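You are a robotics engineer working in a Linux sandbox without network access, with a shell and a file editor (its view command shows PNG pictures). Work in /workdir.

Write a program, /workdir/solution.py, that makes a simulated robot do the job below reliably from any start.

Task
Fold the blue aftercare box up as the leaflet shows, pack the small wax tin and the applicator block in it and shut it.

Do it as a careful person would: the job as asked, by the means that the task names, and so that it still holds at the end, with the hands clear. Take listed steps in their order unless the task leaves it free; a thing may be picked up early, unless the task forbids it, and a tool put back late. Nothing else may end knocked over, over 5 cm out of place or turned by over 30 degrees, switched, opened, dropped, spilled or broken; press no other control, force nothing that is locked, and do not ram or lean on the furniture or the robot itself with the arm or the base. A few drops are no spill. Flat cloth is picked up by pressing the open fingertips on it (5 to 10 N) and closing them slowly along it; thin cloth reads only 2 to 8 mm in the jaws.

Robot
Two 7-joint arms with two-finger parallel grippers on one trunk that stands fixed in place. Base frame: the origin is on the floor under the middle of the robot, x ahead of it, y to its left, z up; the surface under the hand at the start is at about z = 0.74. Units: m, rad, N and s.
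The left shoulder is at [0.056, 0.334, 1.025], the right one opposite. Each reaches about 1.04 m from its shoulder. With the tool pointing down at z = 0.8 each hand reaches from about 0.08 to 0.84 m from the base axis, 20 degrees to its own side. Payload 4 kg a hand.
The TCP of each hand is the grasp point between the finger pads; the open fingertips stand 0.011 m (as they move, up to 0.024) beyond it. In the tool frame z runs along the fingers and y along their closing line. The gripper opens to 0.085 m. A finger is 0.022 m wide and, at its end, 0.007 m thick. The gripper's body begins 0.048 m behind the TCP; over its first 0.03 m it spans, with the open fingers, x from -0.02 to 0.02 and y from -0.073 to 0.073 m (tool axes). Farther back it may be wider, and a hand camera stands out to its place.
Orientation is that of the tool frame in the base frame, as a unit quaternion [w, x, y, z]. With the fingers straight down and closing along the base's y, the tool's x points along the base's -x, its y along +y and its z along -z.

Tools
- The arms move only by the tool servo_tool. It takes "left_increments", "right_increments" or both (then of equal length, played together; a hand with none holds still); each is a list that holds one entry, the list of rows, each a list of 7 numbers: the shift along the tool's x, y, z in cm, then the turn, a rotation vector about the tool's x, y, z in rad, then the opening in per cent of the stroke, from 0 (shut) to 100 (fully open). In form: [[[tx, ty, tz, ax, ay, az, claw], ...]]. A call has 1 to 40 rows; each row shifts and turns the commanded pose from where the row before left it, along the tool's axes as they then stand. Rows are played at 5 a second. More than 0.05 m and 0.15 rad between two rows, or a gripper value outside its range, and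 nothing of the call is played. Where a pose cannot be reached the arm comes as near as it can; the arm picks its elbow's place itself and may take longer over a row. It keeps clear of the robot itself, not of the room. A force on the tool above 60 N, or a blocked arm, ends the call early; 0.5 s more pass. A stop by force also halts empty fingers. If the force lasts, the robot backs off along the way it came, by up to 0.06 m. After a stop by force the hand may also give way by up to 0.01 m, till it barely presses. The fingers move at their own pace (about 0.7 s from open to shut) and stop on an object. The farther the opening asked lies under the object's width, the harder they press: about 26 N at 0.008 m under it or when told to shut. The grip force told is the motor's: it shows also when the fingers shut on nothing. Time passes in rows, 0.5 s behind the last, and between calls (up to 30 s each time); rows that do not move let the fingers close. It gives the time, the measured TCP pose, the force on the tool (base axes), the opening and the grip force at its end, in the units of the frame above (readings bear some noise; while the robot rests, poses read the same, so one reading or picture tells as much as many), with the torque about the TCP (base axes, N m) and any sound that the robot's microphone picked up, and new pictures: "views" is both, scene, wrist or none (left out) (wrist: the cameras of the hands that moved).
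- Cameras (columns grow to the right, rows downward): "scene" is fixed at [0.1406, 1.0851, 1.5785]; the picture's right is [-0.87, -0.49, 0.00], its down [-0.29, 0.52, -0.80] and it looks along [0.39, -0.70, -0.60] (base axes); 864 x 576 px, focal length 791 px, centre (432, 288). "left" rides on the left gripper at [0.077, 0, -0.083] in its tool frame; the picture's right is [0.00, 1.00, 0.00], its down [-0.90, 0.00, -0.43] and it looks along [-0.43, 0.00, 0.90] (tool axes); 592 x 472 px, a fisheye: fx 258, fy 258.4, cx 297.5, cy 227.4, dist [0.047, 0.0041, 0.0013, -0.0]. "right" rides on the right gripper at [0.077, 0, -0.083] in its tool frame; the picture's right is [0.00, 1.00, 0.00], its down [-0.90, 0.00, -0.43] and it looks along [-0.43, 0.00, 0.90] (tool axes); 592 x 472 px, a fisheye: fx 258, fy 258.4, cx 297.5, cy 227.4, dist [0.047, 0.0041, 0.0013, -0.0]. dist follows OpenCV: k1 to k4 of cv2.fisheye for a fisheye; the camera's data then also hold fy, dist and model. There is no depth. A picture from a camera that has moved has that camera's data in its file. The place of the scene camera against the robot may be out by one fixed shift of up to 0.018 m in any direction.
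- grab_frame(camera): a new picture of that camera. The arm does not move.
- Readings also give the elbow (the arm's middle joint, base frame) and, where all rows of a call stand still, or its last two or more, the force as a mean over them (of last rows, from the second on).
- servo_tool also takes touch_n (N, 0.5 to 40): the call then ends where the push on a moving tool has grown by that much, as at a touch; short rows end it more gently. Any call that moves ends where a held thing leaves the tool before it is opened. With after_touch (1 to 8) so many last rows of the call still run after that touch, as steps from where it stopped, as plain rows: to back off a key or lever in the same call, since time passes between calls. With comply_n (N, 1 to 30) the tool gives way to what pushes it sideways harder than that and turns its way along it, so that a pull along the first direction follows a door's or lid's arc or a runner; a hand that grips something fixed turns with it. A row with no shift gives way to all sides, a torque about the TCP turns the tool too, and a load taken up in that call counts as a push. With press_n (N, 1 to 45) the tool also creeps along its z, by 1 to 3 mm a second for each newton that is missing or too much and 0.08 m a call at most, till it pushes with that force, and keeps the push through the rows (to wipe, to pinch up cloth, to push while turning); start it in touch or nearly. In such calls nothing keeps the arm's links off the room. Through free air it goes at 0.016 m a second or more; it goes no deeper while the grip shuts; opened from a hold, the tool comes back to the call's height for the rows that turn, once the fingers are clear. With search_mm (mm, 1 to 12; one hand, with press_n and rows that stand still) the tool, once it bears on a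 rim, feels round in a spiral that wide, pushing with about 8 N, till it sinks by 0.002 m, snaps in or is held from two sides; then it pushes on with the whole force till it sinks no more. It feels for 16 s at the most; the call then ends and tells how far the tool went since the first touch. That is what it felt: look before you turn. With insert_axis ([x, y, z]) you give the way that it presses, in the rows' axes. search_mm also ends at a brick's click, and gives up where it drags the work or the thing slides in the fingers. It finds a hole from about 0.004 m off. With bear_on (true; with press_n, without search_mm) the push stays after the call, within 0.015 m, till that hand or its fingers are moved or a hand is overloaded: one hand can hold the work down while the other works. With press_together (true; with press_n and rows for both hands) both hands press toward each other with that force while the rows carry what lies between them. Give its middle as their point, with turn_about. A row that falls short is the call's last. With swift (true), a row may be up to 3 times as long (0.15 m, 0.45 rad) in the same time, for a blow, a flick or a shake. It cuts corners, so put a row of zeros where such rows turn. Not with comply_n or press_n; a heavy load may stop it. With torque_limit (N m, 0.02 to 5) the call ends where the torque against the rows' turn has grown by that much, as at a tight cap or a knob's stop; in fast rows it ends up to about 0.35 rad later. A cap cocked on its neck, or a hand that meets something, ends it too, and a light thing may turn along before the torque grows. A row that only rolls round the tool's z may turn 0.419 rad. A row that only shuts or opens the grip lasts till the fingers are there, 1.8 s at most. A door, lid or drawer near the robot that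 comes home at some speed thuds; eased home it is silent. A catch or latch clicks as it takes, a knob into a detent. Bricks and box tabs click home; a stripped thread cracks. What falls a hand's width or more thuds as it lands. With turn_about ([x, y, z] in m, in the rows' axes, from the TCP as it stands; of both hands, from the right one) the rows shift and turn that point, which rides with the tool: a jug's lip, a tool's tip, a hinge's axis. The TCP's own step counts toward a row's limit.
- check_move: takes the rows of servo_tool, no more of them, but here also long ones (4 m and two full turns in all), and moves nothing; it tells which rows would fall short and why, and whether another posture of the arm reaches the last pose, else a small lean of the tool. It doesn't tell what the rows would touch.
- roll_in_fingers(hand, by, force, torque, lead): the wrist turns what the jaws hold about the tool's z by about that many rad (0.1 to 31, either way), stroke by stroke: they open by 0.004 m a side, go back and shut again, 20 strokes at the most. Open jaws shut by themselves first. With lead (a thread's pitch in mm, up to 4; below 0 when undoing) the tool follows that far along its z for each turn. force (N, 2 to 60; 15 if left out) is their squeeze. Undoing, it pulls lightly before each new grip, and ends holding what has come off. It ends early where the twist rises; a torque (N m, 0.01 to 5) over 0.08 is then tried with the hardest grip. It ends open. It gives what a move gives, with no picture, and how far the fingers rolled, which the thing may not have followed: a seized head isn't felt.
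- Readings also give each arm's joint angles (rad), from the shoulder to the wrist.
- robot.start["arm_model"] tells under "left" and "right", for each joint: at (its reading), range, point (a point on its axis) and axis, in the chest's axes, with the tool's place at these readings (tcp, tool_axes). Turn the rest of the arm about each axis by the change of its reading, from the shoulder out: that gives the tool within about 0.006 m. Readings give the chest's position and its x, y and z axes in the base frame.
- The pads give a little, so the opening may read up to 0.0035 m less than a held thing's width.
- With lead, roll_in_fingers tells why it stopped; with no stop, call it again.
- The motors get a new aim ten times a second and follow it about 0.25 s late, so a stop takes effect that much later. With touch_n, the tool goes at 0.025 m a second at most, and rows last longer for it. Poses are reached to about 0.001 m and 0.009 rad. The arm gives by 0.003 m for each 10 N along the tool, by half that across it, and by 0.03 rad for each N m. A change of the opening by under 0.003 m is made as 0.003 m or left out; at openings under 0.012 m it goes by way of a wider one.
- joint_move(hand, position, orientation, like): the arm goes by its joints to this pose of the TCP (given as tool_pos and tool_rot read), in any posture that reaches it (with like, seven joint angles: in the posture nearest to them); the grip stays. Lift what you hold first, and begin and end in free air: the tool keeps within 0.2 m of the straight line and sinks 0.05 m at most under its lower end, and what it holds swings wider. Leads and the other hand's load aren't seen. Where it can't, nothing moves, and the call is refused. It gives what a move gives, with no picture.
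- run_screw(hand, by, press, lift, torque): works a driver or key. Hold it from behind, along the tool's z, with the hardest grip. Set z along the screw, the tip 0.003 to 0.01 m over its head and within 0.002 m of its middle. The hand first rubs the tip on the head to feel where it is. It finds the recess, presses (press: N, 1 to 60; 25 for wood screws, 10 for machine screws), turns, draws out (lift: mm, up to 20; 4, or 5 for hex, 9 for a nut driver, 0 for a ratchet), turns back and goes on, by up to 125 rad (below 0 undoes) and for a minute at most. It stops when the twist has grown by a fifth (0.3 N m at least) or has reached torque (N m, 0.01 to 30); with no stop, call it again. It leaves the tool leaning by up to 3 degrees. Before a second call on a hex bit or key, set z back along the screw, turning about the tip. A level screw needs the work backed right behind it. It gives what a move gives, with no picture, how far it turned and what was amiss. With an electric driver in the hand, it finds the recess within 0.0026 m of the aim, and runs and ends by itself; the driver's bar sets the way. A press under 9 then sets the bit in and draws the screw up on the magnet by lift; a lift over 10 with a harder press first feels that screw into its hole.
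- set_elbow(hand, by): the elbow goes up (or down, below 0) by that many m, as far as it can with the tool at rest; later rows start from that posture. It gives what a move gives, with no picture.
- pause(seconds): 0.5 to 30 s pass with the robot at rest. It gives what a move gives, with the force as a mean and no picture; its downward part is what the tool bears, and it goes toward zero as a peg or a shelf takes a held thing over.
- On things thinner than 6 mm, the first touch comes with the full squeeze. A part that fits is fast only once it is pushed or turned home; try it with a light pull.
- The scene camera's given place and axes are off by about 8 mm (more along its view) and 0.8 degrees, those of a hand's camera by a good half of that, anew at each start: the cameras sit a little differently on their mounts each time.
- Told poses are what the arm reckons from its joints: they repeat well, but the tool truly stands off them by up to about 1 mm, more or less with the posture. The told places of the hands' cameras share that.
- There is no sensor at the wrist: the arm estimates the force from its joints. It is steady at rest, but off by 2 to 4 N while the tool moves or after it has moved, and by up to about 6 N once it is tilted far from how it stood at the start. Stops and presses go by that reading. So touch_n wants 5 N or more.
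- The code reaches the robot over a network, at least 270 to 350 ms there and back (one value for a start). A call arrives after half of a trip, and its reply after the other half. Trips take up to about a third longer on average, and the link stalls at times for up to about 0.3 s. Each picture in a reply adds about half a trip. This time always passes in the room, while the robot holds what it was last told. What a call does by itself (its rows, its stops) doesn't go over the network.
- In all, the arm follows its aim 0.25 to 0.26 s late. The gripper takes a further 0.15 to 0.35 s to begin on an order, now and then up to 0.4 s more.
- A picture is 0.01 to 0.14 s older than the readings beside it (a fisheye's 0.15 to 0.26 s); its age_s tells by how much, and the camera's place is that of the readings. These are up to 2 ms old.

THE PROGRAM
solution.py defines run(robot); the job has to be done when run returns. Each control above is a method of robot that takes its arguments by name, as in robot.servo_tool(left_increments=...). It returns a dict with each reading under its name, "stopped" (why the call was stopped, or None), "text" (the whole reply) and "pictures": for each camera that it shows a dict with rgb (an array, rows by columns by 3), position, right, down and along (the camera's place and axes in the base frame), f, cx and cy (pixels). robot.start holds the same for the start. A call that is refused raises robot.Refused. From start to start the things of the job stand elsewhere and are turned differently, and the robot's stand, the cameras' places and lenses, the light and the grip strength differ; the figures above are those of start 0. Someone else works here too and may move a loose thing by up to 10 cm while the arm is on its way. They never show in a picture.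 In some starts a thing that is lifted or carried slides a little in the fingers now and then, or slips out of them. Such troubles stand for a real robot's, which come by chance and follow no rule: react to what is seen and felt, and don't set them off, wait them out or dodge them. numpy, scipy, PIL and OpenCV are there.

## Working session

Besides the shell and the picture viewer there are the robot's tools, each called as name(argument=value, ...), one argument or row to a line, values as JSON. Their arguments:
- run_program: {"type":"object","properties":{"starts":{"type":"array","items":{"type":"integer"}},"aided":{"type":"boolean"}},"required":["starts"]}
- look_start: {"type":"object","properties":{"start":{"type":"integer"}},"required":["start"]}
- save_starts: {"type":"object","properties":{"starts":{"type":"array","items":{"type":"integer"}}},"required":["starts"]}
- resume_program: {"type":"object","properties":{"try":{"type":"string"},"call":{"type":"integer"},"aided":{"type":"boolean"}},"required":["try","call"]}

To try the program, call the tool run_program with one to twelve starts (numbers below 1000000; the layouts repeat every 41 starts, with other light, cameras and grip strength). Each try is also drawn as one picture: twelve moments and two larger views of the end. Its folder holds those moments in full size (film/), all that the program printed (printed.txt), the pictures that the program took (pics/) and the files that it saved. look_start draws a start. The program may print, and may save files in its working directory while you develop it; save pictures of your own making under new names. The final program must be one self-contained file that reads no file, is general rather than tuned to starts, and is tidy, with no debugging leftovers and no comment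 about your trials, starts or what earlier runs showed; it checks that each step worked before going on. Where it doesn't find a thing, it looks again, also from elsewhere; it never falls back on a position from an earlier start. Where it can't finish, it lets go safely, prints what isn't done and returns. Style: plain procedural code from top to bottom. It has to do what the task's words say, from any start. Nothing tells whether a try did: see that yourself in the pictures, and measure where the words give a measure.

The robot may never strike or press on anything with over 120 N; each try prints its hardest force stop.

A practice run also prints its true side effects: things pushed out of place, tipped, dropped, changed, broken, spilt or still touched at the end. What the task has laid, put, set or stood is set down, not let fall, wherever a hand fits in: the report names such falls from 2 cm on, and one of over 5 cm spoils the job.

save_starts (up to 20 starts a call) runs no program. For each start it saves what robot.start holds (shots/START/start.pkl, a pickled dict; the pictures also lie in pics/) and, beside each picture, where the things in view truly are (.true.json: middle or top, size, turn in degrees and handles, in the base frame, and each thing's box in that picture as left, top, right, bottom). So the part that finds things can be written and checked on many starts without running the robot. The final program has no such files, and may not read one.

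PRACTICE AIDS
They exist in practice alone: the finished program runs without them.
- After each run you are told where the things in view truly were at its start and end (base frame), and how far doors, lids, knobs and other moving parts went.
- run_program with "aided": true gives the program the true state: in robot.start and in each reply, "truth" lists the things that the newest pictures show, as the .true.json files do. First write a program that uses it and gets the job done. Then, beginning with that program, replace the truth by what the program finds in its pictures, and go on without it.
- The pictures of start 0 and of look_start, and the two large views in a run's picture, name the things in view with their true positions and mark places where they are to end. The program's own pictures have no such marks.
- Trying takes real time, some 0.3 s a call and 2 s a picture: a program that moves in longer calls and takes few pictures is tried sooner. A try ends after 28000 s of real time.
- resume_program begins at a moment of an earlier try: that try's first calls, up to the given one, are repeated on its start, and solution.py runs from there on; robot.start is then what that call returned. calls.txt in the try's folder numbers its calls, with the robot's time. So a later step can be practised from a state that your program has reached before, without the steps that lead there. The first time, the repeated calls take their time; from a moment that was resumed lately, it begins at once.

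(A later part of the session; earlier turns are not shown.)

```bash
cd /workdir && cat src/c_see.py src/d_room.py
```

```text
# ---------------------------------------------------------------- seeing the card

def views_of(reply):
    views = []
    for name, picture in reply['pictures'].items():
        rgb = cv2.GaussianBlur(np.asarray(picture['rgb'], np.float32), (0, 0), 0.6)
        red, blue = rgb[..., 0], rgb[..., 2]
        views.append(SimpleNamespace(
            name=name, data=picture, rgb=rgb, blue=(blue - red) / (blue + red + 20),
            place=np.array(picture['position']) * 1000,
            axes=np.array([picture['right'], picture['down'], picture['along']]).T))
    return views


def look(*cameras):
    return [view for camera in cameras for view in views_of(arms.robot.grab_frame(camera=camera))]


def camera_pose(view, error=None):
    error = mount[view.name] if error is None else error
    return view.place + view.axes @ error[:3], view.axes @ turn(error[3:])


def project(view, points, error=None):
    place, axes = camera_pose(view, error)
    x, y, z = np.moveaxis((points - place) @ axes, -1, 0)
    lens = view.data
    if lens.get('model') == 'fisheye':
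        r = np.hypot(x, y) + 1e-9
        t = np.arctan2(r, z)
        scale = t * (1 + sum(k * t ** (2 * i + 2) for i, k in enumerate(lens['dist']))) / r
    else:
        scale = 1 / np.maximum(z, 1)
    return np.stack([lens['cx'] + lens['f'] * scale * x,
                     lens['cy'] + lens.get('fy', lens['f']) * scale * y], -1)


def sample(image, pixels):
    return cv2.remap(image, pixels.astype(np.float32), None, cv2.INTER_LINEAR)


def covered(eye, points, places, reach):
    """Which lines from the eye to the edge points meet another panel before this far past them."""
    hit = np.zeros(len(points), bool)
    distance = np.linalg.norm(points - eye, axis=1)
    for number, (rot, shift, panel) in enumerate(zip(*places, PANELS.values())):
        start, way = (eye - shift) @ rot, (points - eye) @ rot
        corners = np.array(panel[3], float)
        border = np.roll(corners, -1, 0) - corners
        for level in (0, 3):
            t = (level - start[2]) / (way[:, 2] + 1e-9)
            d = (start[:2] + t[:, None] * way[:, :2])[:, None] - corners
            side = d[..., 0] * border[:, 1] - d[..., 1] * border[:, 0]
            within = (side > 0).all(1) | (side < 0).all(1)
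            hit |= within & (EDGE_PANEL != number) & (t > 0) & ((t - 1) * distance < reach)
    return hit


def match_edges(view, places, width):
    """Pair the card's visible edges with steps from blue to tan or wood up to width mm away."""
    eye = camera_pose(view)[0]
    rot, shift = places[0][EDGE_PANEL], places[1][EDGE_PANEL]
    to_eye = eye - np.einsum('nij,nj->ni', rot, EDGE_POINT) - shift
    distance = np.linalg.norm(to_eye, axis=1)
    to_eye /= distance[:, None]
    facing = (rot[:, :, 2] * to_eye).sum(1)
    flat = EDGE_POINT + np.outer(np.sign(facing), (0, 0, 1.5)) + EDGE_OUT * ~EDGE_CUT[:, None]
    point = np.einsum('nij,nj->ni', rot, flat) + shift
    out = np.einsum('nij,nj->ni', rot, EDGE_OUT)
    pixel = project(view, point)
    normal = (project(view, point + np.cross(out, rot[:, :, 2])) - pixel)[:, ::-1] * (1, -1)
    normal /= np.linalg.norm(normal, axis=1, keepdims=True) + 1e-9
    normal *= np.sign((normal * (project(view, point + out) - pixel)).sum(1))[:, None]
    shown = (abs(facing) > 0.08) & ~covered(eye, point, places, -2.5)
    shown &= EDGE_CUT & ((out * to_eye).sum(1) > 0.35) | ~covered(eye, point + 4 * out, places, 1e4)

    per_mm = view.data['f'] / distance
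    span = int(min(60, width * per_mm.max())) + 5
    steps = np.arange(-span, span + 1)
    blue = sample(view.blue, pixel[:, None] + steps[:, None] * normal[:, None])
    runs = np.lib.stride_tricks.sliding_window_view(blue, 6, axis=1)
    before, after = runs[..., 2], runs[..., 3]
    step = (before > 0) & (after <= 0) & (runs[..., :3].max(2) > 0.18) & (runs[..., 3:].min(2) < -0.08)
    offset = np.where(step, steps[2:-3] - 0.15 + before / (abs(before - after) + 1e-9), 1e3)
    offset = offset[np.arange(len(offset)), abs(offset).argmin(1)]
    found = shown & (abs(offset) < np.maximum(width * per_mm, 1.5))
    bare = sample(view.blue, project(view, point - 4 * out)[None])[0] < -0.08
    return SimpleNamespace(found=found, missing=shown & ~found & bare, flat=flat, normal=normal,
                           pixel=pixel + offset[:, None] * normal, per_mm=per_mm, off=offset / per_mm)


def fit(views, creases=(), cameras=(), widths=(14, 8, 5, 3)):
    """Refine the box's place, these creases and these camera mounts; tell if the model fits."""
    spread = np.array([30, 30, 10] + [20] * len(creases) + [8, 8, 15, 1.5, 1.5, 1.5] * len(cameras))

    def state(x):
        angle = {**box.angle, **{name: x[3 + i] + box.angle.get(name, 0) for i, name in enumerate(creases)}}
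        errors = {**mount, **dict(zip(cameras, x[3 + len(creases):].reshape(-1, 6)))}
        return box.origin + (x[0], x[1], 0), rz(x[2]) @ box.axes, angle, errors

    def misfit(x):
        *pose, errors = state(x)
        rots, shifts = panel_places(*pose)
        parts = []
        for view, m in zip(views, matches):
            k = m.found
            point = np.einsum('nij,nj->ni', rots[EDGE_PANEL[k]], m.flat[k]) + shifts[EDGE_PANEL[k]]
            miss = ((project(view, point, errors[view.name]) - m.pixel[k]) * m.normal[k]).sum(1)
            parts.append(miss / m.per_mm[k])
        return np.concatenate(parts)

    x = np.zeros(len(spread))
    for width in np.repeat(widths, 2):
        places = panel_places(*state(x)[:3])
        mount.update(state(x)[3])
        matches = [match_edges(view, places, width) for view in views]
        miss = misfit(x)
        slope = np.array([misfit(x + 0.1 * unit) - miss for unit in np.eye(len(x))]).T * 10
        change = np.zeros(len(x))
        for _ in range(5):
            weighted = slope.T / (1 + ((miss + slope @ change) * 3 / width) ** 2) / 4
            change = -np.linalg.solve(weighted @ slope + np.diag(spread ** -2.0),
                                      weighted @ miss + x / spread ** 2)
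        x = x + change
    found = sum(m.found.sum() for m in matches)
    good = found >= 25 and sum(m.missing.sum() for m in matches) < 0.2 * found
    if good:
        box.origin, box.axes, box.angle, errors = state(x)
        mount.update(errors)
    return good


def agreement(views, origin, axes, angle, width=4):
    """How well the box, placed and folded like this, explains the pictures."""
    matches = [match_edges(view, panel_places(origin, axes, angle), width) for view in views]
    return sum((1 - 0.5 * np.minimum(abs(m.off[m.found]) / width, 1) ** 2).sum() - m.missing.sum()
               for m in matches)


def read_crease(views, name, low=0, high=115):
    """Measure the angle of one crease."""
    angles = np.arange(low, high + 1, 3)
    scores = [agreement(views, box.origin, box.axes, {**box.angle, name: a}) for a in angles]
    box.angle[name] = angles[np.argmax(scores - abs(angles - box.angle.get(name, 0)) / 30)]
    return box.angle[name]


def watch(hand, *waypoints):
    """Move, come to rest and take the hand cameras' pictures."""
    return views_of(go(hand, *waypoints, STAY, STAY, views='wrist'))


def inspect(views, *creases):
    """Bring the box's place and these creases up to date."""
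    fit(views)
    for name in creases:
        read_crease(views, name)
    if not fit(views, creases):
        raise Trouble('the box does not look as it should')


# ---------------------------------------------------------------- the table and the loose things

CELL = 4
MAP_CORNER = vec(60, -760)
MAP = np.stack(np.meshgrid(np.arange(290), np.arange(440), indexing='ij'), -1) * CELL + MAP_CORNER
SIZE = {'tin': (56, 56), 'block': (80, 50)}
RADIUS = {'tin': 28, 'block': 46}
OUTLINE = EDGE_POINT[EDGE_CUT][::4, :2]


def from_above(view, image, grid, height):
    return sample(image, project(view, np.dstack([grid, np.full(grid.shape[:2], TABLE + height)])))


def disc(cells):
    return cv2.getStructuringElement(cv2.MORPH_ELLIPSE, (cells, cells))


def footprint(origin, axes, shape, corner):
    """The cells of a map that the flat blank covers."""
    mask = np.zeros(shape, np.uint8)
    for panel in PANELS.values():
        cells = (origin[:2] + np.array(panel[3]) @ axes[:2, :2].T - corner) / CELL
        cv2.fillConvexPoly(mask, np.round(cells[:, ::-1]).astype(np.int32), 1)
    return mask


def on_map(field, points):
    cells = np.clip(np.round((points - MAP_CORNER) / CELL).astype(int), 0, np.array(field.shape) - 1)
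    return field[cells[..., 0], cells[..., 1]]


def depth_in(mask):
    """The distance to the border of a region, negative outside it."""
    mask = mask.astype(np.uint8)
    return CELL * (cv2.distanceTransform(mask, cv2.DIST_L2, 5).clip(0, 999)
                   - cv2.distanceTransform(1 - mask, cv2.DIST_L2, 5).clip(0, 999))


def find_blank(views):
    """Search the whole table for the flat blank."""
    blue = np.array([from_above(view, view.blue, MAP, 3) for view in views])
    votes = np.clip((blue > 0.2).sum(0) - (blue < -0.08).sum(0), -1, 1).astype(np.float32)
    guesses = []
    for yaw in range(0, 360, 4):
        shape = footprint(vec(0, 0), rz(yaw), (191, 191), vec(-95, -95) * CELL)
        score = cv2.filter2D(votes, -1, 2.0 * shape - cv2.dilate(shape, disc(13)), borderType=cv2.BORDER_CONSTANT)
        guesses.append((score.max() / shape.sum(), yaw, *MAP.reshape(-1, 2)[score.argmax()]))
    best = max(guesses)
    opposite = max(guess for guess in guesses if abs(wrap(guess[1] - best[1])) > 150)
    near = [view for view in views if view.name != 'scene']
    fits = []
    for score, yaw, x, y in (best, opposite):
        box.origin, box.axes = vec(x, y, TABLE), rz(yaw) @ np.diag([1 if cos(yaw) > 0 else -1, 1, 1])
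        if score > 0.6 and fit(near, widths=(20, 12, 8)):
            fits.append((agreement(near, box.origin, box.axes, {}, 8), box.origin, box.axes))
    if fits:
        _, box.origin, box.axes = max(fits, key=lambda entry: entry[0])
    return bool(fits)


def find_thing(views, name, grid=MAP):
    """The place and heading of the tin or the block, or None, from the nearest picture that shows it."""
    cell = grid[1, 0, 0] - grid[0, 0, 0]
    length, width = SIZE[name]
    sightings = []
    for view in views:
        red, green, blue = np.moveaxis(from_above(view, view.rgb, grid, 17) + 8, -1, 0)
        if name == 'tin':
            mask = (green > 1.15 * red) & (green > 0.86 * blue) & (blue > 0.78 * green)
        else:
            light = np.percentile(view.rgb[::4, ::4].max(2), 85)
            mask = (abs(np.log(blue / red) - 0.04) < 0.32) & (green < 0.72 * light) & (green > 0.16 * light)
        yellow = (green > 2 * blue) & (red > green)
        mask = cv2.morphologyEx(mask.astype(np.uint8), cv2.MORPH_OPEN, disc(3 if cell > 2 else 7))
        for contour in cv2.findContours(mask, cv2.RETR_LIST, cv2.CHAIN_APPROX_NONE)[0]:
            border = grid[contour[:, 0, 1], contour[:, 0, 0]].astype(np.float32)
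            middle, (a, b), yaw = cv2.minAreaRect(border)
            fill = cv2.contourArea(cv2.convexHull(border)) / max(a * b, 1)
            error = max(abs(max(a, b) + cell - length), abs(min(a, b) + cell - width))
            distance = np.linalg.norm(view.place - (*middle, TABLE))
            if error > 7 + distance / 70 or abs(fill - (0.79 if name == 'tin' else 0.95)) > 0.12:
                continue
            apart = np.linalg.norm(grid - middle, axis=2)
            if name == 'block' and distance > 400 and yellow[apart < 70].sum() * cell ** 2 < 60:
                continue
            if name == 'tin' and red[apart < 15].max() < np.median(red[apart < 25]) + 25:
                continue
            sightings.append((distance + 20 * error, vec(*middle), yaw if a > b else yaw + 90))
    if not sightings:
        return None
    _, room.things[name], yaw = min(sightings, key=lambda entry: entry[0])
    return room.things[name], yaw


def map_table(views):
    """Find the table's border, and what stands on it besides the blank and the two things."""
    blank = footprint(box.origin, box.axes, MAP.shape[:2], MAP_CORNER)
    ring = abs(depth_in(blank) + 35) < 15
    votes = np.zeros(MAP.shape[:2])
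    for view in views:
        red, green, blue = np.moveaxis(np.log(cv2.blur(from_above(view, view.rgb, MAP, 0), (3, 3)) + 4), -1, 0)
        warmth = red - blue
        warm = (warmth > 0.15) & (red > 3.7)
        if (ring & warm).sum() < 100:
            continue
        redness = red - green - 0.35 * warmth
        bright = warm & (warmth > 0.55 * np.median(warmth[ring & warm]))
        wood = abs(redness - np.median(redness[ring & warm])) < 0.06
        votes += bright * np.where(wood, 1, -0.7) * (0.6 if view.name == 'scene' else 1)
    known = depth_in(blank) > -14
    for name, place in room.things.items():
        known |= np.linalg.norm(MAP - place, axis=2) < RADIUS[name] + 18
    wood = cv2.morphologyEx((votes > 0).astype(np.uint8), cv2.MORPH_OPEN, disc(7))
    labels = cv2.connectedComponents(wood | known)[1]
    table = np.zeros_like(wood)
    cv2.fillConvexPoly(table, cv2.convexHull(cv2.findNonZero(wood * (labels == labels[blank > 0][0]))), 1)
    room.inside = depth_in(table)
    taken = (room.inside > 25) & (votes <= 0) & ~known
    room.clear = -depth_in(cv2.morphologyEx(taken.astype(np.uint8), cv2.MORPH_OPEN, disc(7)))


# The farthest places of the wrists, the room that the hands sweep, and where the fingertips
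# come down on the table while the box is folded, all in the box frame.
FRONT_WRISTS = vec((30, -82, 350), (-5, -116, 420), (100, -175, 340), (82, -125, 305), (156, -230, 225),
                   (0, -125, 375), (0, 38, 345))
BACK_WRISTS = vec((192, 118, 325), (208, 160, 315), (98, 495, 465), (0, 82, 525), (0, 620, 280),
                  (-220, -78, 350), (0, 50, 375))
SWEPT = vec(*[(x, y) for x in (-150, 0, 120, 240) for y in range(-40, 161, 50)],
            *[(x, y) for x in (-120, 0, 100, 190) for y in (-150, -100, 210, 260, 310)],
            *[(x, y) for x in (-60, 20, 95) for y in (-270, -210, 360, 410, 450)])
LANDINGS = vec(*[(s * x, y) for s in SIDES for x in (150, 190) for y in (10, 55)],
               (0, -210), (0, -240), (0, 350), (0, 375))


def choose_workplace():
    """Where both arms reach all of the blank with room to work; also the way there as outlines."""
    best = None
    spots = MAP[70:160:2, 130:320:2].reshape(-1, 1, 2)
    start_yaw = heading(box.axes[:, 0])
    for yaw in [*range(-24, 25, 4), np.clip(start_yaw, -24, 24)]:
        def placed(points, share=1.0):
            axes = rz((yaw - start_yaw) * share) @ box.axes
            return box.origin[:2] + (spots - box.origin[:2]) * share + points[:, :2] @ axes[:2, :2].T

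        def lack(room_left):
            return np.maximum(-room_left, 0).max(1)

        moved = np.linalg.norm(spots[:, 0] - box.origin[:2], axis=1) + 2 * abs(yaw - start_yaw)
        cost = 0.1 * moved + 0.8 * abs(yaw)
        for hand, wrists in ((F, FRONT_WRISTS), (B, BACK_WRISTS)):
            spare = WRIST_REACH - np.hypot(np.linalg.norm(placed(wrists) - SHOULDER[hand][:2], axis=2),
                                           wrists[:, 2] + TABLE - SHOULDER[hand][2])
            cost += 20 * lack(spare) + 0.7 * lack(spare - 30)
        cost += 20 * lack(on_map(room.inside, placed(vec((0, 45), (0, -45), (-30, -80)))) - 30)
        cost += 1.5 * lack(on_map(room.inside, placed(vec(*PANELS['floor'][3]))) - 15)
        cost += 0.7 * lack(on_map(room.inside, placed(vec((0, -195), (0, 335)))) - 15)
        clear = on_map(room.clear, placed(SWEPT))
        cost += 10 * lack(clear - 10) + 0.5 * lack(clear - 40)
        way = np.concatenate([placed(OUTLINE, share) for share in (0.3, 0.65, 1)] + [placed(LANDINGS)], 1)
        cost += 5 * lack(on_map(room.clear, way) - 5)
        for name, place in room.things.items():
            overlap = lack(np.linalg.norm(way - place, axis=2) - RADIUS[name] - 10)
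            cost += 30 * (overlap > 0) + 0.3 * overlap
        i = cost.argmin()
        if best is None or cost[i] < best[0]:
            best = cost[i], spots[i, 0], yaw, way[i]
    return best[1:]
```

```bash
cd /workdir && cat src/e_setout.py src/f_fold.py
```

```text
# ---------------------------------------------------------------- setting out

def surveys():
    """Pictures of the table from one pair of viewpoints after another."""
    for left, right in (((470, 330), (500, -110)), ((430, 600), (460, 150)), ((470, 80), (450, -420))):
        paths = {hand: [above(hand, 280), base_pose(*place, 280, spin, 85), STAY]
                 for hand, place, spin in (('left', left, 90), ('right', right, -90))}
        yield views_of(play(paths, views='both'))


def nearest_hand(place):
    """The hand with the shorter way to a place; the other one makes room."""
    near, far = sorted(SHOULDER, key=lambda hand: np.linalg.norm(place[:2] - SHOULDER[hand][:2]))
    stand_aside(far)
    return near


def reaching(hand, place):
    """An orientation that leans toward the shoulder, the more the farther off the place is."""
    arm = place - SHOULDER[hand][:2]
    lean = np.clip((np.linalg.norm(arm) - 600) / 5.3, 25, 55)
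    return box.axes.T @ rz(heading(arm)) @ ry(-lean) @ ACROSS @ mirror()


def around(place):
    return np.stack(np.meshgrid(*[np.arange(-170, 171)] * 2, indexing='ij'), -1) + place


def hover_over(name):
    """Go to a loose thing and see it from above; if it is gone, search the table for it."""
    elsewhere = surveys()
    for _ in range(5):
        place = room.things[name]
        hand = nearest_hand(place)
        views = watch(hand, above(hand, 230), at(to_box((*place, TABLE + 205)), reaching(hand, place), 0))
        seen = find_thing(views, name, around(place))
        if seen and np.linalg.norm(seen[0] - place) < 50:
            return hand, *seen
        if not seen and not any(find_thing(views, name) for views in elsewhere):
            break
    raise Trouble(f'the {name} was not found')


def card_points():
    """Points all over the edges of the box as it is folded now, in the base frame."""
    rots, shifts = panel_places(box.origin, box.axes, box.angle)
    return (np.einsum('nij,nj->ni', rots[EDGE_PANEL], EDGE_POINT) + shifts[EDGE_PANEL])[::3]


def free_spot(name, hand, reserved):
    """The nearest place, with a clear way to it, where the thing is out of the way and easy to take."""
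    start, radius = room.things[name], RADIUS[name]
    spots = MAP[::2, ::2][(room.inside > 55)[::2, ::2]]
    other = next(key for key in SIZE if key != name)
    card = cKDTree(card_points()[:, :2])

    def gaps(points):
        return np.array([card.query(points)[0], on_map(room.clear, points),
                         np.linalg.norm(points - room.things[other], axis=1) - RADIUS[other]]) - radius

    reach = np.linalg.norm(spots - SHOULDER[hand][:2], axis=1)
    margins = [650 - reach, reach - 380, on_map(room.clear, spots) - 125, *(gaps(spots) - 45),
               cKDTree(reserved).query(spots)[0] - radius - 30]
    for share in np.linspace(0.1, 0.9, 9):
        margins += [*3 * (gaps(start + (spots - start) * share) - np.minimum(gaps(start[None]) - 4, 10))]
    cost = np.linalg.norm(spots - start, axis=1) - 20 * np.minimum(margins, 0).sum(0)
    return spots[cost.argmin()]


def slide_thing(name, reserved):
    """Slide a loose thing to a free spot with a fingertip on its top."""
    hand, place, _ = hover_over(name)
    goal = free_spot(name, hand, reserved)
    rot = reaching(hand, place)
    seen = find_thing(watch(hand, at(to_box((*place, TABLE + 85)), rot, 0, HEEL)), name, around(place))
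    if seen:
        place = seen[0]
    go(hand, at(to_box((*place, TABLE + 30)), rot, 0, HEEL))
    go(hand, at(to_box((*place, TABLE + 8)), rot, 0, HEEL), step=4, touch_n=5)
    go(hand, (aimed(hand) + vec(*goal - place, 0) @ box.axes, None, None), STAY, step=10, press_n=6)
    arms.aim[hand] = (*measured(hand), 0)
    let_go(hand, 70)
    room.things[name] = goal


def slide_box(spot, yaw):
    """Slide and turn the box with two open fingertips on its floor."""
    hand = nearest_hand(box.origin)
    rot = outward(hand) @ rz(180)
    inspect(watch(hand, above(hand, 230), at((0, 0, 200), rot, 70)))
    go(hand, at((0, 0, 70), rot, 70), at((0, 0, 12), rot, 70), STAY)
    go(hand, at((0, 0, -12), rot, 70), step=3, touch_n=6)
    swing = box.axes.T @ rz(yaw - heading(box.axes[:, 0])) @ box.axes
    goal = vec(*to_box((*spot, TABLE))[:2], aimed(hand)[2])
    count = int(max(np.linalg.norm(goal[:2]) / 10, abs(heading(swing[:, 0])) / 2.5)) + 2
    path = [(aimed(hand) + (goal - aimed(hand)) * t, rz(heading(swing[:, 0]) * t) @ rot, 70)
            for t in np.linspace(0, 1, count)]
    go(hand, STAY, STAY, *path, STAY, press_n=12)
    arms.aim[hand] = (*measured(hand), 70)
    box.origin, box.axes = vec(*measured(hand)[0][:2], TABLE), box.axes @ swing
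    let_go(hand, 70)


def set_out():
    """Find everything, slide the blank to where both arms reach it, and true the cameras on it."""
    global F, B
    views = [] if room.things else views_of(arms.robot.start)
    for more in surveys():
        views += more
        if find_blank(views) and all(find_thing(views, name) for name in SIZE):
            break
    else:
        raise Trouble('the blank, the tin and the block were not all found')
    F, B = ('right', 'left') if np.linalg.det(box.axes) > 0 else ('left', 'right')
    map_table(views)
    spot, yaw, way = choose_workplace()
    for name in sorted(SIZE, key=lambda key: -np.linalg.norm(room.things[key] - box.origin[:2])):
        if np.linalg.norm(way - room.things[name], axis=1).min() < RADIUS[name] + 10:
            slide_thing(name, way)
    slide_box(spot, yaw)

    views = []
    for front, back in (
            (at((0, -80, 170), outward(B), 85), at((0, 220, 170), outward(F), 85)),
            (at((-75, -55, 110), ACROSS, 85), at((-75, 175, 110), ACROSS, 85)),
            (at((0, -30, 90), outward(F, 20), 0), at((0, 130, 150), outward(B, 10), 0))):
        views += views_of(play({F: [above(F, 170), front, STAY, STAY], B: [above(B, 170), back, STAY, STAY]},
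                               views='wrist'))
    if not (find_blank(views) and fit(views, cameras=(F, B))):
        raise Trouble('the blank did not lie still')
    if np.linalg.norm(box.origin[:2] - spot) > 22 or abs(heading(box.axes[:, 0]) - yaw) > 5:
        raise Trouble('the blank did not follow the fingers')


# ---------------------------------------------------------------- folding the tray

WALLS = [('side', s) for s in SIDES]
WINGS = [('wing', s) for s in SIDES]


def overlook(hand):
    return watch(hand, above(hand, 100), at((0, end_of(hand) * 90, 140), outward(hand, 8), 0))


def lift_edge(hand, rot, spot, edge, inward, length, angle, push=14):
    """Press a finger's pad against a cut edge that lies on the table and swing the panel up."""
    def pad(inset, height):
        return at((*(edge + inset * inward), height), rot, 40, spot)

    go(hand, pad(-8, 65), pad(-8, 10), STAY, pad(-8, 3), pad(-8, -3), STAY, STAY, step=25)
    level = np.clip(yielded(hand)[2] - 3, -1, 1.5) + 0.6
    dig = (box.axes @ (*inward, 0))[0] * push / 8  # pushing away from the robot drives the tip down
    go(hand, pad(-8, level + 1), pad(-4, level), pad(0, level), pad(push, level + dig), STAY, STAY, step=3.5)
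    give = np.clip(-yielded(hand)[:2] @ inward + 1.5, 3, push + 5)
    arc = []
    for a in np.linspace(0, angle, 16)[1:]:
        radius = length - give * (1 - max(0, a - 30) / 80)
        arc.append(pad(push - give + length - radius * cos(a) + min(3, a / 10),
                       level + dig + min(a / 3, 4) - max(0, a - 20) / 10 + radius * sin(a)))
    go(hand, *arc, STAY, step=12)


def fold_side(s):
    if box.angle['side', s] < 25:
        rot, spot = outward(B, 18, 6 * s), (11, 20 * s, 0)
        go(B, at((s * 135, 45, 90), rot, 40, spot))
        lift_edge(B, rot, spot, vec(s * 127.5, 15), vec(-s, 0), 51, 75)
        go(B, at((s * 137, 15, 52), rot, 40, spot), at((s * 137, 50, 70), rot, 40, spot), step=12)
    rot, spot = outward(B, 20, 12 * s), (11, -7 * s, 0)

    def push(a):
        return at((s * (76.5 + 37 * cos(a) + 1.5 * sin(a)), 50, 1.5 + 37 * sin(a) - 1.5 * cos(a)), rot, 0, spot)

    # Card springs back by about half, so a crease that is to stand upright is bent nearly double.
    go(B, at((s * 133, 50, 65), rot, 0, spot), STAY, at((s * 133, 50, 8), rot, 0, spot), step=20)
    go(B, *map(push, np.linspace(15, 166, 17)), STAY, STAY, *map(push, range(155, 64, -10)), step=12)
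    box.angle['side', s] = 88


def fold_sides():
    hold_floor(F, -5, 35, 28)
    inspect(overlook(B), *WALLS)
    for s in SIDES:
        if box.angle['side', s] < 76:
            fold_side(s)
            inspect(overlook(B), *WALLS)
    let_go(F, 40)
    if min(box.angle[wall] for wall in WALLS) < 76:
        raise Trouble('a side does not stand')


def fold_ear(hand, s):
    e = end_of(hand)

    def push(a, height=14):
        normal = vec(s * cos(a), e * sin(a))
        point = vec(s * 76.5, e * 78.2) + 45 * vec(-s * sin(a), e * cos(a))
        point += normal * (1.5 + abs(normal) @ (8, 11))
        return at((*point, height), outward(hand, 14, -s * np.clip((a - 95) / 3, 0, 20)), 0)

    first = box.angle.get(('ear', s, e), 0) - 25
    go(hand, above(hand, 95), push(first, 70), push(first), step=25)
    go(hand, *map(push, np.linspace(first, 168, 20)), STAY, STAY, *map(push, np.linspace(160, 62, 9)),
       push(62, 70), step=14)
    box.angle['ear', s, e] = 88


def fold_ears(hand):
    holder = F if hand == B else B
    ears = [('ear', s, end_of(hand)) for s in SIDES]
    go(hand, above(hand, 100), at((0, end_of(hand) * 90, 140), outward(hand, 8), 0))
    hold_floor(holder, end_of(holder) * 38, 30, 22)
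    inspect(overlook(hand), *ears)
    for ear in ears:
        if box.angle[ear] < 76:
            fold_ear(hand, ear[1])
    inspect(overlook(hand), *ears)
    if min(box.angle[ear] for ear in ears) < 76:
        raise Trouble('an ear does not stay folded in')


def fold_back_ears():
    fold_ears(B)
    let_go(F, 90)


def fold_front_ears():
    fold_ears(F)


def raise_front():
    """Stand the end panel up, take it, and swing the front wall up with it."""
    if arms.holder != B:
        overlook(F)
        hold_floor(B, 38, 30, 22)
        inspect(overlook(F), 'front', 'inner')
    if box.angle.get('front', 0) > 25:
        return
    rot, spot = rx(6) @ ACROSS, (0, 20, 0)

    def carry(a, gap=0):
        return at((0, -81.5 - 54.4 * cos(a), 29 + 53 * sin(a)), rot, gap)

    go(F, at((0, -196, 110), outward(F, 8), 40), at((0, -196, 80), rot, 40, spot))
    lift_edge(F, rot, spot, vec(0, -188), vec(0, 1), 51, 84)
    go(F, at((0, -139, 29), rot, 40, spot), at((0, -139, 29), rot, 20, (0, 10, 0)), carry(0), *jaws(0), step=8)
    if opening(F) < 1.5:
        raise Trouble('the end panel did not come up')
    go(F, *map(carry, range(5, 91, 5)), STAY)
    if opening(F) < 1.5:
        raise Trouble('the end panel slipped out of the fingers')
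    go(F, *map(carry, (80, 70, 60)), *jaws(30), at((0, -109, 115), rot, 30), step=15)
    box.angle.update(front=50, inner=40)


def lock_front():
    """Roll the end panel over the ears and press its tabs into the floor."""
    if arms.holder != B:
        overlook(F)
        hold_floor(B, 38, 30, 22)
        inspect(overlook(F), 'front', 'top', 'inner')
    x, rot, spot = 25, rx(12) @ ACROSS, (0, -25.5, 0)
    roll = [at((x, -81.5 + 38 * sin(a) - 5 * cos(a), 52.5 + 38 * cos(a) + 1.5 * sin(a)), rot, 45, spot)
            for a in range(0, 91, 10)]
    pinch = [at((x, -85, height), rx(12 * gap / 45) @ ACROSS, gap, (0, gap / 2, 0))
             for height, gap in ((30, 45), (22, 30), (14, 20), (11, 14)) for _ in range(3)]
    go(F, above(F, 130), at((x, -150, 120), rot, 45, spot), at((x, -150, 62), rot, 45, spot), step=20)
    go(F, at((x, -125, 66), rot, 45, spot), *roll, *pinch, step=7)
    let_go(B, 90)
    press = ry(-35) @ DOWN
    go(B, at((-60, 170, 150), outward(B), 0), at((-150, 110, 160), DOWN, 0), at((-130, -77, 120), press, 0),
       at((-52, -77, 62), press, 0, TOE))
    arms.clicks = 0
    for push in (42, 48, 54):
        go(F, at((x, -78.4, 11), ACROSS, 9), *jaws(0), STAY, step=3)
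        bear(B, push)
        for gap in (14, 0, 14):
            if arms.clicks < 2:
                go(F, *jaws(gap))
        let_go(B, 0)
        if arms.clicks >= 2:
            break
        go(B, at((-52, -77, 62), press, 0, TOE))
    go(F, *jaws(30), above(F, 110), step=15)
    go(B, at((-130, -77, 120), press, 0), at((-150, 110, 160), DOWN, 0), at((-70, 150, 150), ACROSS, 40))
    if arms.clicks < 2:
        raise Trouble('the tabs did not click home')
    box.angle.update({'front': 90, 'top': 92, 'inner': 88, **dict.fromkeys(WALLS, 90),
                      ('ear', -1, -1): 90, ('ear', 1, -1): 90})


# ---------------------------------------------------------------- folding the lid

RESTING = (33, 17)  # about where the back wall and the lid stay by themselves once raised


def lid_grip(back, lid, gap=0, along=138):
    """B on the middle of the lid's end, its fingers along the lid."""
    return at(on_lid(back, lid, 0, along, 0), rx(back + lid - 90) @ ACROSS, gap)


def swing_lid(start, end):
    return [lid_grip(*angles) for angles in np.linspace(start, end, 12)]


def hold_tray(*creases):
    """F holds the tray down and B looks at the lid."""
    if arms.holder != F:
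        go(B, above(B, 250), at((-70, 190, 230), ACROSS, 85))
        hold_floor(F, -35, 25, 15)
    inspect(watch(B, above(B, 250), at((-70, 190, 230), ACROSS, 85)), *creases)


def raise_back():
    hold_tray('back', 'lid')
    if box.angle['back'] + box.angle['lid'] < 6:
        rot, spot = rx(-6) @ ACROSS, (0, -20, 0)
        lift_edge(B, rot, spot, vec(0, 327.5), vec(0, -1), 195, 45, push=9)
        go(B, *[at(on_lid(0, a, 0, along, 0), rot, 40, spot) for a, along in ((35, 194), (28, 220))], step=12)
    rot = rx(-45) @ ACROSS

    def under(lid, along, gap):
        return at(on_lid(0, lid, 0, along, -2), rot, gap, (0, -gap / 2, 0))

    go(B, under(25, 235, 85), under(3.5, 215, 85), under(3.5, 183, 85), under(15, 182, 85), under(25, 175, 60),
       under(35, 160, 40), under(45, 138, 30), under(45, 138, 15), lid_grip(0, 45), *jaws(0), step=15)
    if opening(B) < 1.5:
        raise Trouble('the lid did not come into the fingers')
    go(B, *swing_lid((0, 45), (88, 2)), STAY, STAY, *swing_lid((88, 2), RESTING))
    if opening(B) < 1.5:
        raise Trouble('the lid slipped out of the fingers')
    go(B, *jaws(60), lid_grip(*RESTING, 60, 230))
    box.angle['back'], box.angle['lid'] = RESTING


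def break_wing(s):
    """B takes a wing from its end and rolls it about its crease."""
    def roll(a, gap=0, along=108):
        point = on_lid(*RESTING, s * (72 + 26 * cos(a)), along, 26 * sin(a))
        return at(point, rx(sum(RESTING) - 90) @ rz(-s * a) @ ACROSS, gap)

    go(B, roll(0, 70, 235), roll(0, 70), *jaws(0), STAY)
    if opening(B) < 1.5:
        raise Trouble('a wing did not come into the fingers')
    go(B, *map(roll, range(7, 113, 7)), STAY, *map(roll, range(104, 55, -8)), *jaws(20), roll(56, 20, 235))
    box.angle['wing', s] = 56


def bend_wing(s, back, lid):
    """F presses a wing over against the lid that B holds."""
    def touch(x, off, tilt=8):
        return at(on_lid(back, lid, s * x, 112, off), rx(back + lid) @ ry(s * tilt) @ outward(F, -12), 0,
                  (-11, 7 * s, 0))

    def push(a):
        radius = 28 + max(0, a - 130) / 8
        return touch(72 + radius * cos(a) + 1.5 * sin(a), radius * sin(a) - 1.5 * cos(a))

    go(F, touch(110, 65, 4), touch(110, 18))
    go(F, *map(push, np.linspace(40, 174, 18)), STAY, STAY, *map(push, range(160, 69, -15)), touch(92, 70, 0),
       step=12)
    box.angle['wing', s] = 90


def fold_wings():
    hold_tray('back', 'lid', *WINGS)
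    for s in SIDES:
        if box.angle['wing', s] < 40:
            break_wing(s)
    upright = (73, 17)
    go(B, lid_grip(*RESTING, 70, 235), lid_grip(*RESTING, 70), *jaws(0), STAY)
    if opening(B) < 1.5:
        raise Trouble('the lid did not come into the fingers')
    go(B, *swing_lid(RESTING, upright), STAY)
    let_go(F, 95)
    go(F, at((0, -60, 130), outward(F, 40), 0), at((0, -10, 160), outward(F, 78), 0))
    for s in SIDES:
        if box.angle['wing', s] < 85:
            bend_wing(s, *upright)
    go(F, at((0, -40, 140), outward(F, 60), 0))
    go(B, *swing_lid(upright, RESTING), *jaws(50), lid_grip(*RESTING, 50, 235))
    box.angle['back'], box.angle['lid'] = RESTING
    hold_tray('back', 'lid', *WINGS)
    if min(box.angle[wing] for wing in WINGS) < 85:
        raise Trouble('a wing does not stay folded')


def fold_flap():
    """Fold the flap only a little past square: its spring is what will keep the lid shut."""
    if arms.holder != F:
        hold_tray('back', 'lid', 'flap')

    def grip(back, lid, flap, gap=0, out=13):
        point = on_lid(back, lid, 0, 153, 0) + rx(back + lid + flap) @ (0, out, 0)
        return at(point, rx(back + lid + flap - 90) @ ACROSS, gap)

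    start, folded, raised, rest = (*RESTING, box.angle.get('flap', 0)), (12, 18, 100), (55, 18, 58), (*RESTING, 58)
    go(B, grip(*start, 70, 80), grip(*start, 70), *jaws(0), STAY)
    if opening(B) < 1.5:
        raise Trouble('the flap did not come into the fingers')
    go(B, *[grip(*a) for a in np.linspace(start, folded, 15)], STAY, STAY,
       *[grip(*a) for a in np.linspace(folded, raised, 8)], *[grip(*a) for a in np.linspace(raised, rest, 5)],
       *jaws(30), grip(*rest, 30, 70))
    box.angle['flap'] = 55
    hold_tray('back', 'lid', 'flap')
    let_go(F, 100)
    if box.angle['flap'] < 35:
        raise Trouble('the flap does not stay folded')
```

```bash
cd /workdir && cat src/g_pack.py dev/harness.py dev/build.py dev/vt.py dev/mont.py
```

```text
# ---------------------------------------------------------------- packing

PACKED_AT = {'tin': vec(0, -33), 'block': vec(0, 40)}


def is_packed(name):
    x, y = abs(to_box((*room.things[name], TABLE))[:2] - PACKED_AT[name])
    return x < 40 and y < 13


def grip_rotation(name, hand, place, yaw):
    """The upright grip across the thing that leaves most room for the fingers and the camera."""
    other = next(key for key in SIZE if key != name)
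    card = cKDTree(card_points()[:, :2])
    middle = 150 if hand == 'left' else -150
    choices = []
    for spin in np.arange(0, 360, 15 if name == 'tin' else 180) + yaw:
        rot = rz(spin) @ DOWN
        fingers = place + np.outer((-60, -40, 40, 60), rot[:2, 1])
        body = place + vec((100, 0), (-65, 0), (0, 75), (0, -75)) @ rot[:2, :2].T
        gaps = (card.query(fingers)[0].min(), on_map(room.clear, body).min() + 15,
                np.linalg.norm(fingers[1:3] - room.things[other], axis=1).min() - RADIUS[other], 35)
        twist = abs(wrap(spin - middle))
        choices.append((min(gaps) - 0.02 * twist - 5 * max(0, twist - 135), spin))
    return base_pose(*place, 0, max(choices)[1], 0)[1]


def carry_path(hand, goal, rot):
    """A way that keeps the load low over the table and rises only over the card."""
    card = to_box(card_points())
    swing = (lean_and_spin(hand, box.axes @ rot @ mirror())[1] - lean_and_spin(hand, arms.aim[hand][1])[1])
    path = []
    for t in np.linspace(0, 1, 22):
        point = aimed(hand)[:2] * (1 - t) + goal * t
        apart = np.maximum(np.linalg.norm(card[:, :2] - point, axis=1) - 70, 0)
        path.append((vec(*point, max(42, (card[:, 2] + 42 - 1.5 * apart).max()) + 10),
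                     rz(mirror()[1, 1] * swing * (t - 1)) @ rot, None))
    return path


def pack(name):
    hand, place, yaw = hover_over(name)
    if is_packed(name):
        return
    for _ in range(3):
        if np.linalg.norm(place - SHOULDER[hand][:2]) < 685 and on_map(room.clear, place) > 95:
            break
        slide_thing(name, card_points()[:, :2])
        hand, place, yaw = hover_over(name)
    width = SIZE[name][1]
    rot = grip_rotation(name, hand, place, yaw)
    seen = find_thing(watch(hand, at(to_box((*place, TABLE + 115)), rot, 85)), name, around(place))
    if not seen or np.linalg.norm(seen[0] - place) > 25:
        raise Trouble(f'the {name} is no longer where it was')
    rot = grip_rotation(name, hand, *seen) if name == 'block' else rot
    x, y, _ = to_box((*seen[0], TABLE))
    in_tray = max(abs(x), abs(y)) < 80
    gap = width + (10 if in_tray else 22)
    go(hand, at((x, y, 70), rot, gap), at((x, y, 30), rot, gap), step=20)
    go(hand, (at((x, y, 5 + 3 * in_tray), rot, width)[0], rot, gap), step=5, touch_n=10)
    go(hand, *jaws(0))
    if abs(opening(hand) - width + 6) > 11:
        go(hand, *jaws(gap))
        raise Trouble(f'the {name} did not come into the fingers')

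    rot = ACROSS if name == 'block' else outward(hand) @ rz(180)
    go(hand, *carry_path(hand, PACKED_AT[name], rot), STAY, step=25, carrying=True)
    room.things[name] = to_base((*PACKED_AT[name], 0))[:2]
    go(hand, (at((*PACKED_AT[name], 5), rot, width)[0], None, None), step=5, touch_n=8, carrying=True)
    if aimed(hand)[2] > 45:
        go(hand, *carry_path(hand, vec(x, y), rot), step=25, carrying=True)
        room.things[name] = seen[0]
        raise Trouble(f'the {name} did not go down into the box')
    go(hand, *jaws(width + 8), above(hand, 100), step=12)
    hover_over(name)
    if not is_packed(name):
        raise Trouble(f'the {name} does not lie in the box')


def pack_tin():
    pack('tin')


def pack_block():
    pack('block')


# ---------------------------------------------------------------- shutting

def straddle(lid):
    """B's rear finger stays behind the back wall while its front finger pushes the lid to this angle."""
    rear = vec(0, 84.5, 40)
    front = min((on_lid(90, lid, 0, along, -1.5) for along in np.arange(60, 100, 0.25)),
                key=lambda point: abs(np.linalg.norm(point - rear) - 86))
    return at(rear, rx(-heading((rear[1] - front[1], front[2] - rear[2]))) @ ACROSS, 85, (0, -42.5, 0))


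def look_at_box(*creases):
    paths = {F: [above(F, 200), at((0, -110, 150), outward(F, 10), 70), STAY, STAY],
             B: [above(B, 250), at((-70, 150, 230), ACROSS, 85), STAY, STAY]}
    inspect(views_of(play(paths, views='wrist')), *creases)


def shut():
    look_at_box('back', 'lid')
    rot = outward(F, 42)
    stop = at((0, -86, 45), rot, 70, HEEL)
    go(F, at((0, -105, 80), rot, 70, HEEL), at((0, -95, 45), rot, 70, HEEL), stop, step=20)

    def behind(y, z, lean):
        return at((0, y, z), rx(-lean) @ ACROSS, 85, (0, -42.5, 0))

    go(B, behind(365, 200, 40), behind(365, 15, 50), STAY)
    go(B, behind(230, 15, 55), behind(150, 30, 55), behind(110, 40, 55), straddle(60), STAY, step=12)
    box.angle.update(back=90, lid=60)
    views = watch(F, at((0, -125, 55), rot, 70, HEEL), at((0, -135, 150), outward(F, 20), 0, HEEL)) + look(B)
    inspect(views, 'lid', 'flap')

    def tuck(lid, flap):
        crease = on_lid(90, lid, 0, 153, 0)
        return at(crease + rx(90 + lid + flap) @ (0, min(28, crease[2] - 69), -1.5), rot, 0, HEEL)

    go(F, at((0, -125, 110), rot, 0, HEEL))
    go(F, *[tuck(60, flap) for flap in np.linspace(40, 106, 7)], STAY, step=6)
    angles = np.linspace(60, 79, 12)
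    play({B: [straddle(a) for a in angles], F: [tuck(a, 106 - 2 * max(0, a - 74)) for a in angles]})
    go(F, at((0, -100, 72), rot, 0, HEEL), at((0, -110, 110), outward(F, 25), 0))
    go(B, *map(straddle, range(80, 92)), STAY)
    go(F, at((0, -55, 75), outward(F, 20), 0, TOE), at((0, -55, 58), outward(F, 20), 0, TOE), step=12)
    go(F, at((0, -55, 38), outward(F, 20), 0, TOE), step=3, touch_n=15)
    let_go(F, 110)
    go(B, (aimed(B) + (0, 12, 10), None, None), (aimed(B) + (0, 20, 50), None, None), step=6)
    box.angle.update(lid=92, flap=88)
    look_at_box('lid')
    if box.angle['lid'] < 87:
        raise Trouble('the lid does not stay down')


STEPS = (('set the blank out', set_out), ('fold up the sides', fold_sides),
         ('fold in the back ears', fold_back_ears), ('fold in the front ears', fold_front_ears),
         ('raise the front wall', raise_front), ('roll the front wall over and lock it', lock_front),
         ('raise the back wall', raise_back), ('fold the wings', fold_wings), ('fold the flap', fold_flap),
         ('pack the tin', pack_tin), ('pack the block', pack_block), ('shut the lid', shut))


def run(robot):
    arms.robot, arms.reading = robot, robot.start
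    arms.aim = {hand: (*measured(hand), min(85, opening(hand))) for hand in SHOULDER}
    for number, (task, step) in enumerate(STEPS):
        for _ in range(TRIES):
            try:
                step()
                break
            except Trouble as trouble:
                print(f'Trying to {task}: {trouble}')
                clear_hands()
        else:
            print('Not done:', '; '.join(name for name, _ in STEPS[number:]))
            return
    print('The box is folded, packed and shut.')

# ======== dev harness (not part of the final program)
import pickle as _pk, base64 as _b64, sys as _sys, json as _json
np.set_printoptions(precision=1,suppress=True,linewidth=200)
_D=SimpleNamespace(calls=0,T={},log=open('dev.log','w'),t=0,insp=[])
_N={'front wall':'front','wall top':'top','inner wall':'inner','back wall':'back','lid':'lid','lid flap':'flap'}
for _s,_w in((-1,'left'),(1,'right')):
    _N[_w+' side']=('side',_s); _N[_w+' lid wing']=('wing',_s); _N[_w+' front ear']=('ear',_s,-1); _N[_w+' back ear']=('ear',_s,1)
def _p(*a): print(*a,file=_D.log,flush=True)
def _nm(k): return k if isinstance(k,str) else k[0][0]+''.join('-+'[x>0] for x in k[1:])
def _ang():
    m=int(mirror()[1,1]); return {(k if isinstance(k,str) else (k[0],k[1]*m,*k[2:])):_D.T[n]['now'] for n,k in _N.items() if n in _D.T}
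def _tb():
    b=_D.T.get('blue aftercare box')
    return '' if not b else f"box{to_box(np.array(b['centre'])*1000)} {wrap(b['yaw']+90-heading(box.axes[:,1])):.1f}d t{b['tilt']}"
class _Rob:
    def __init__(s,r): s.r=r; s.start=r.start; s.Refused=r.Refused; s.old={}
    def __getattr__(s,n):
        def f(**k):
            fr=_sys._getframe(1); names=[]
            while fr and fr.f_code.co_name not in('run','g'):
                if fr.f_code.co_name not in('play','go','watch','look','<listcomp>'): names.append(f'{fr.f_code.co_name}')
                fr=fr.f_back
            if n=='servo_tool' and 'views' not in k and set(names[:1])&set(_PICS): k['views']='wrist'
            r=getattr(s.r,n)(**k); _D.calls+=1
            new={t['name'].replace('blue aftercare box ',''):t for t in r.get('truth') or []}
            if r['pictures']: _D.T.update(new)
            o=f"{_D.calls} {r.get('time_s',0):.0f}s {'<'.join(names[:2])}"
            if n=='servo_tool':
                arms.reading=r
                for h in(F,B):
                    if h+'_increments' in k and h!=arms.holder: o+=f" {'F' if h==F else 'B'}{to_box(measured(h)[0]).round()} e{yielded(h)} f{force(h).round()} o{opening(h):.1f}"
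                if arms.holder: o+=f" hold{force(arms.holder).round()}"
                o+=' '+(r['stopped'] or '')[:90]+' '.join(l[:170] for l in r['text'].split('\n') if not l.startswith(('time_s','left_','right_','chest','left joints','right joints','stopped in','stops so')))
            _p(o.replace('. ',' ').replace('.]',']').replace('  ',' '))
            if new and r['pictures']:
                a=_ang(); _p('     T',' '.join(f'{_nm(k)}={v:.1f}' for k,v in a.items() if abs(v-s.old.get(k,0))>0.45),_tb()); s.old=a
            return r
        return f
_inspect=inspect
def inspect(views,*cr):
    _D.insp.append(dict(call=_D.calls,views=[(v.name,v.data) for v in views],box=_pk.dumps(box),mount=dict(mount),cr=cr,T=dict(_D.T),ang=_ang())); _pk.dump(_D.insp[-1],open(f'insp_{_D.calls:03d}.pkl','wb'))
    try: _inspect(views,*cr)
    finally: a=_ang(); _p('   SEE',_tb(),' '.join(f'{_nm(k)} {box.angle.get(k,0):.0f}/{a.get(k,-99):.0f}' for k in cr))
_find=find_thing
def find_thing(views,name,*a):
    r=_find(views,name,*a); t=_D.T.get({'tin':'small wax tin','block':'applicator block'}[name])
    _p('   SEE',name,r and r[0],r and t and (r[0]-np.array(t['centre'][:2])*1000,round(wrap(r[1]-t['yaw'],180)),t['centre'][2],t['tilt'])); return r
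def _wrap(i,f):
    def g():
        _pk.dump((box,mount,room,arms.aim,arms.holder,F,B,_D.calls,i),open(f'state_{_D.calls:03d}_{f.__name__}.pkl','wb'))
        _p(f'== {f.__name__} at call {_D.calls}',box.origin[:2],f'{heading(box.axes[:,0]):.1f}',*([mount['left'],mount['right']] if i==1 else []))
        try: f()
        except Trouble as e: _p('== TROUBLE',e); raise
    return g
_run=run
def run(robot):
    global STEPS,F,B,TRIES
    first=0; TRIES=_TRIES
    steps=[(n,_wrap(i,f)) for i,(n,f) in enumerate(STEPS)]
    if _STATE:
        import zlib
        b,m,r,aim,holder,F,B,_D.calls,first=_pk.loads(zlib.decompress(_b64.b64decode(_STATE)))
        vars(box).update(vars(b)); mount.update(m); vars(room).update(vars(r))
        def restore(): arms.aim=aim; arms.holder=holder
        STEPS=[('restore',restore)]+steps[first:_LAST]
    else: STEPS=steps[:_LAST]
    _run(_Rob(robot))
import sys,glob,base64,zlib
# build.py [final] | key=value: last=N tries=N pics=a,b state=RUN:CALL
src=''.join(open(f).read() for f in sorted(glob.glob('/workdir/src/[a-y]_*.py')))
if sys.argv[1:]!=['final']:
    o=dict(a.split('=') for a in sys.argv[1:]); st=''
    if 'state' in o:
        r,c=o['state'].split(':'); f=sorted(glob.glob(f'/workdir/runs/{int(r):03d}_*/state_*{c}*.pkl'))[0]; print(f); st=base64.b64encode(zlib.compress(open(f,'rb').read())).decode()
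    src+=f"\n_LAST={o.get('last',99)}; _TRIES={o.get('tries',1)}; _PICS={o.get('pics','').split(',')}; _STATE={st!r}\n"+open('/workdir/dev/harness.py').read()
open('/workdir/solution.py','w').write(src); compile(src,'s','exec')
import sys,glob,json,time,pickle
import numpy as np,cv2
from PIL import Image
np.set_printoptions(precision=1,suppress=True,linewidth=200)
exec(''.join(open(f).read() for f in sorted(glob.glob('/workdir/src/[a-y]_*.py'))))
def ld(pat):
    out=[]
    r,p=pat.split(':')
    for f in sorted(glob.glob(f'/workdir/runs/{int(r):03d}_*/pics/{p}*.png')):
        d=json.load(open(f[:-3]+'json')); d['rgb']=np.array(Image.open(f).convert('RGB'))
        v=views_of({'pictures':{f[:-4].split('_')[-1]:d}})[0]; v.file=f.split('/')[-1]; out.append(v)
    return out
def draw(views,cols=3,width=3,sc=1.0):
    ims=[]
    for v in views:
        im=np.ascontiguousarray((255*(v.data['rgb']/255)**0.8).astype(np.uint8)); im=cv2.resize(im,None,fx=sc,fy=sc)
        pl=panel_places(box.origin,box.axes,box.angle); m=match_edges(v,pl,width)
        P=np.einsum('nij,nj->ni',pl[0][EDGE_PANEL],m.flat)+pl[1][EDGE_PANEL]; px=project(v,P)
        for p,f,b in zip(px,m.found,m.missing): cv2.circle(im,tuple(int(round((a+.5)*sc-.5)) for a in p),1 if f or b else 0,(0,255,0) if f else (255,0,0) if b else (255,255,255),-1)
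        cv2.putText(im,getattr(v,'file',''),(3,14),0,0.45,(255,255,0),1)
        ims.append(cv2.resize(im,(int(592*sc),int(472*sc))))
    while len(ims)%cols: ims.append(ims[0]*0)
    cv2.imwrite('/workdir/dev/m.png',np.vstack([np.hstack(ims[i:i+cols]) for i in range(0,len(ims),cols)])[...,::-1])
import sys,glob,os
from PIL import Image, ImageDraw
# usage: mont.py cols scale files...   (files relative to latest run or with run prefix N:)
cols=int(sys.argv[1]); sc=float(sys.argv[2])
last=sorted(glob.glob('/workdir/runs/*'))[-1]
fs=[]
for a in sys.argv[3:]:
    if ':' in a: n,a=a.split(':'); last=glob.glob(f'/workdir/runs/{int(n):03d}_*')[0]
    fs+=sorted(glob.glob(f'{last}/{a}' if '/' in a else f'{last}/pics/{a}*.png'))
ims=[Image.open(f).convert('RGB') for f in fs]
w=int(max(i.width for i in ims)*sc); h=int(max(i.height for i in ims)*sc)
M=Image.new('RGB',(w*cols,h*((len(ims)+cols-1)//cols)))
for k,(i,f) in enumerate(zip(ims,fs)):
    i=i.resize((int(i.width*sc),int(i.height*sc)),Image.LANCZOS).point(lambda v:int(255*(v/255)**0.75)); ImageDraw.Draw(i).text((3,3),os.path.basename(f),fill=(255,255,0)); M.paste(i,(k%cols*w,k//cols*h))
M.save('/workdir/dev/m.png'); print(M.size,len(ims))
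```

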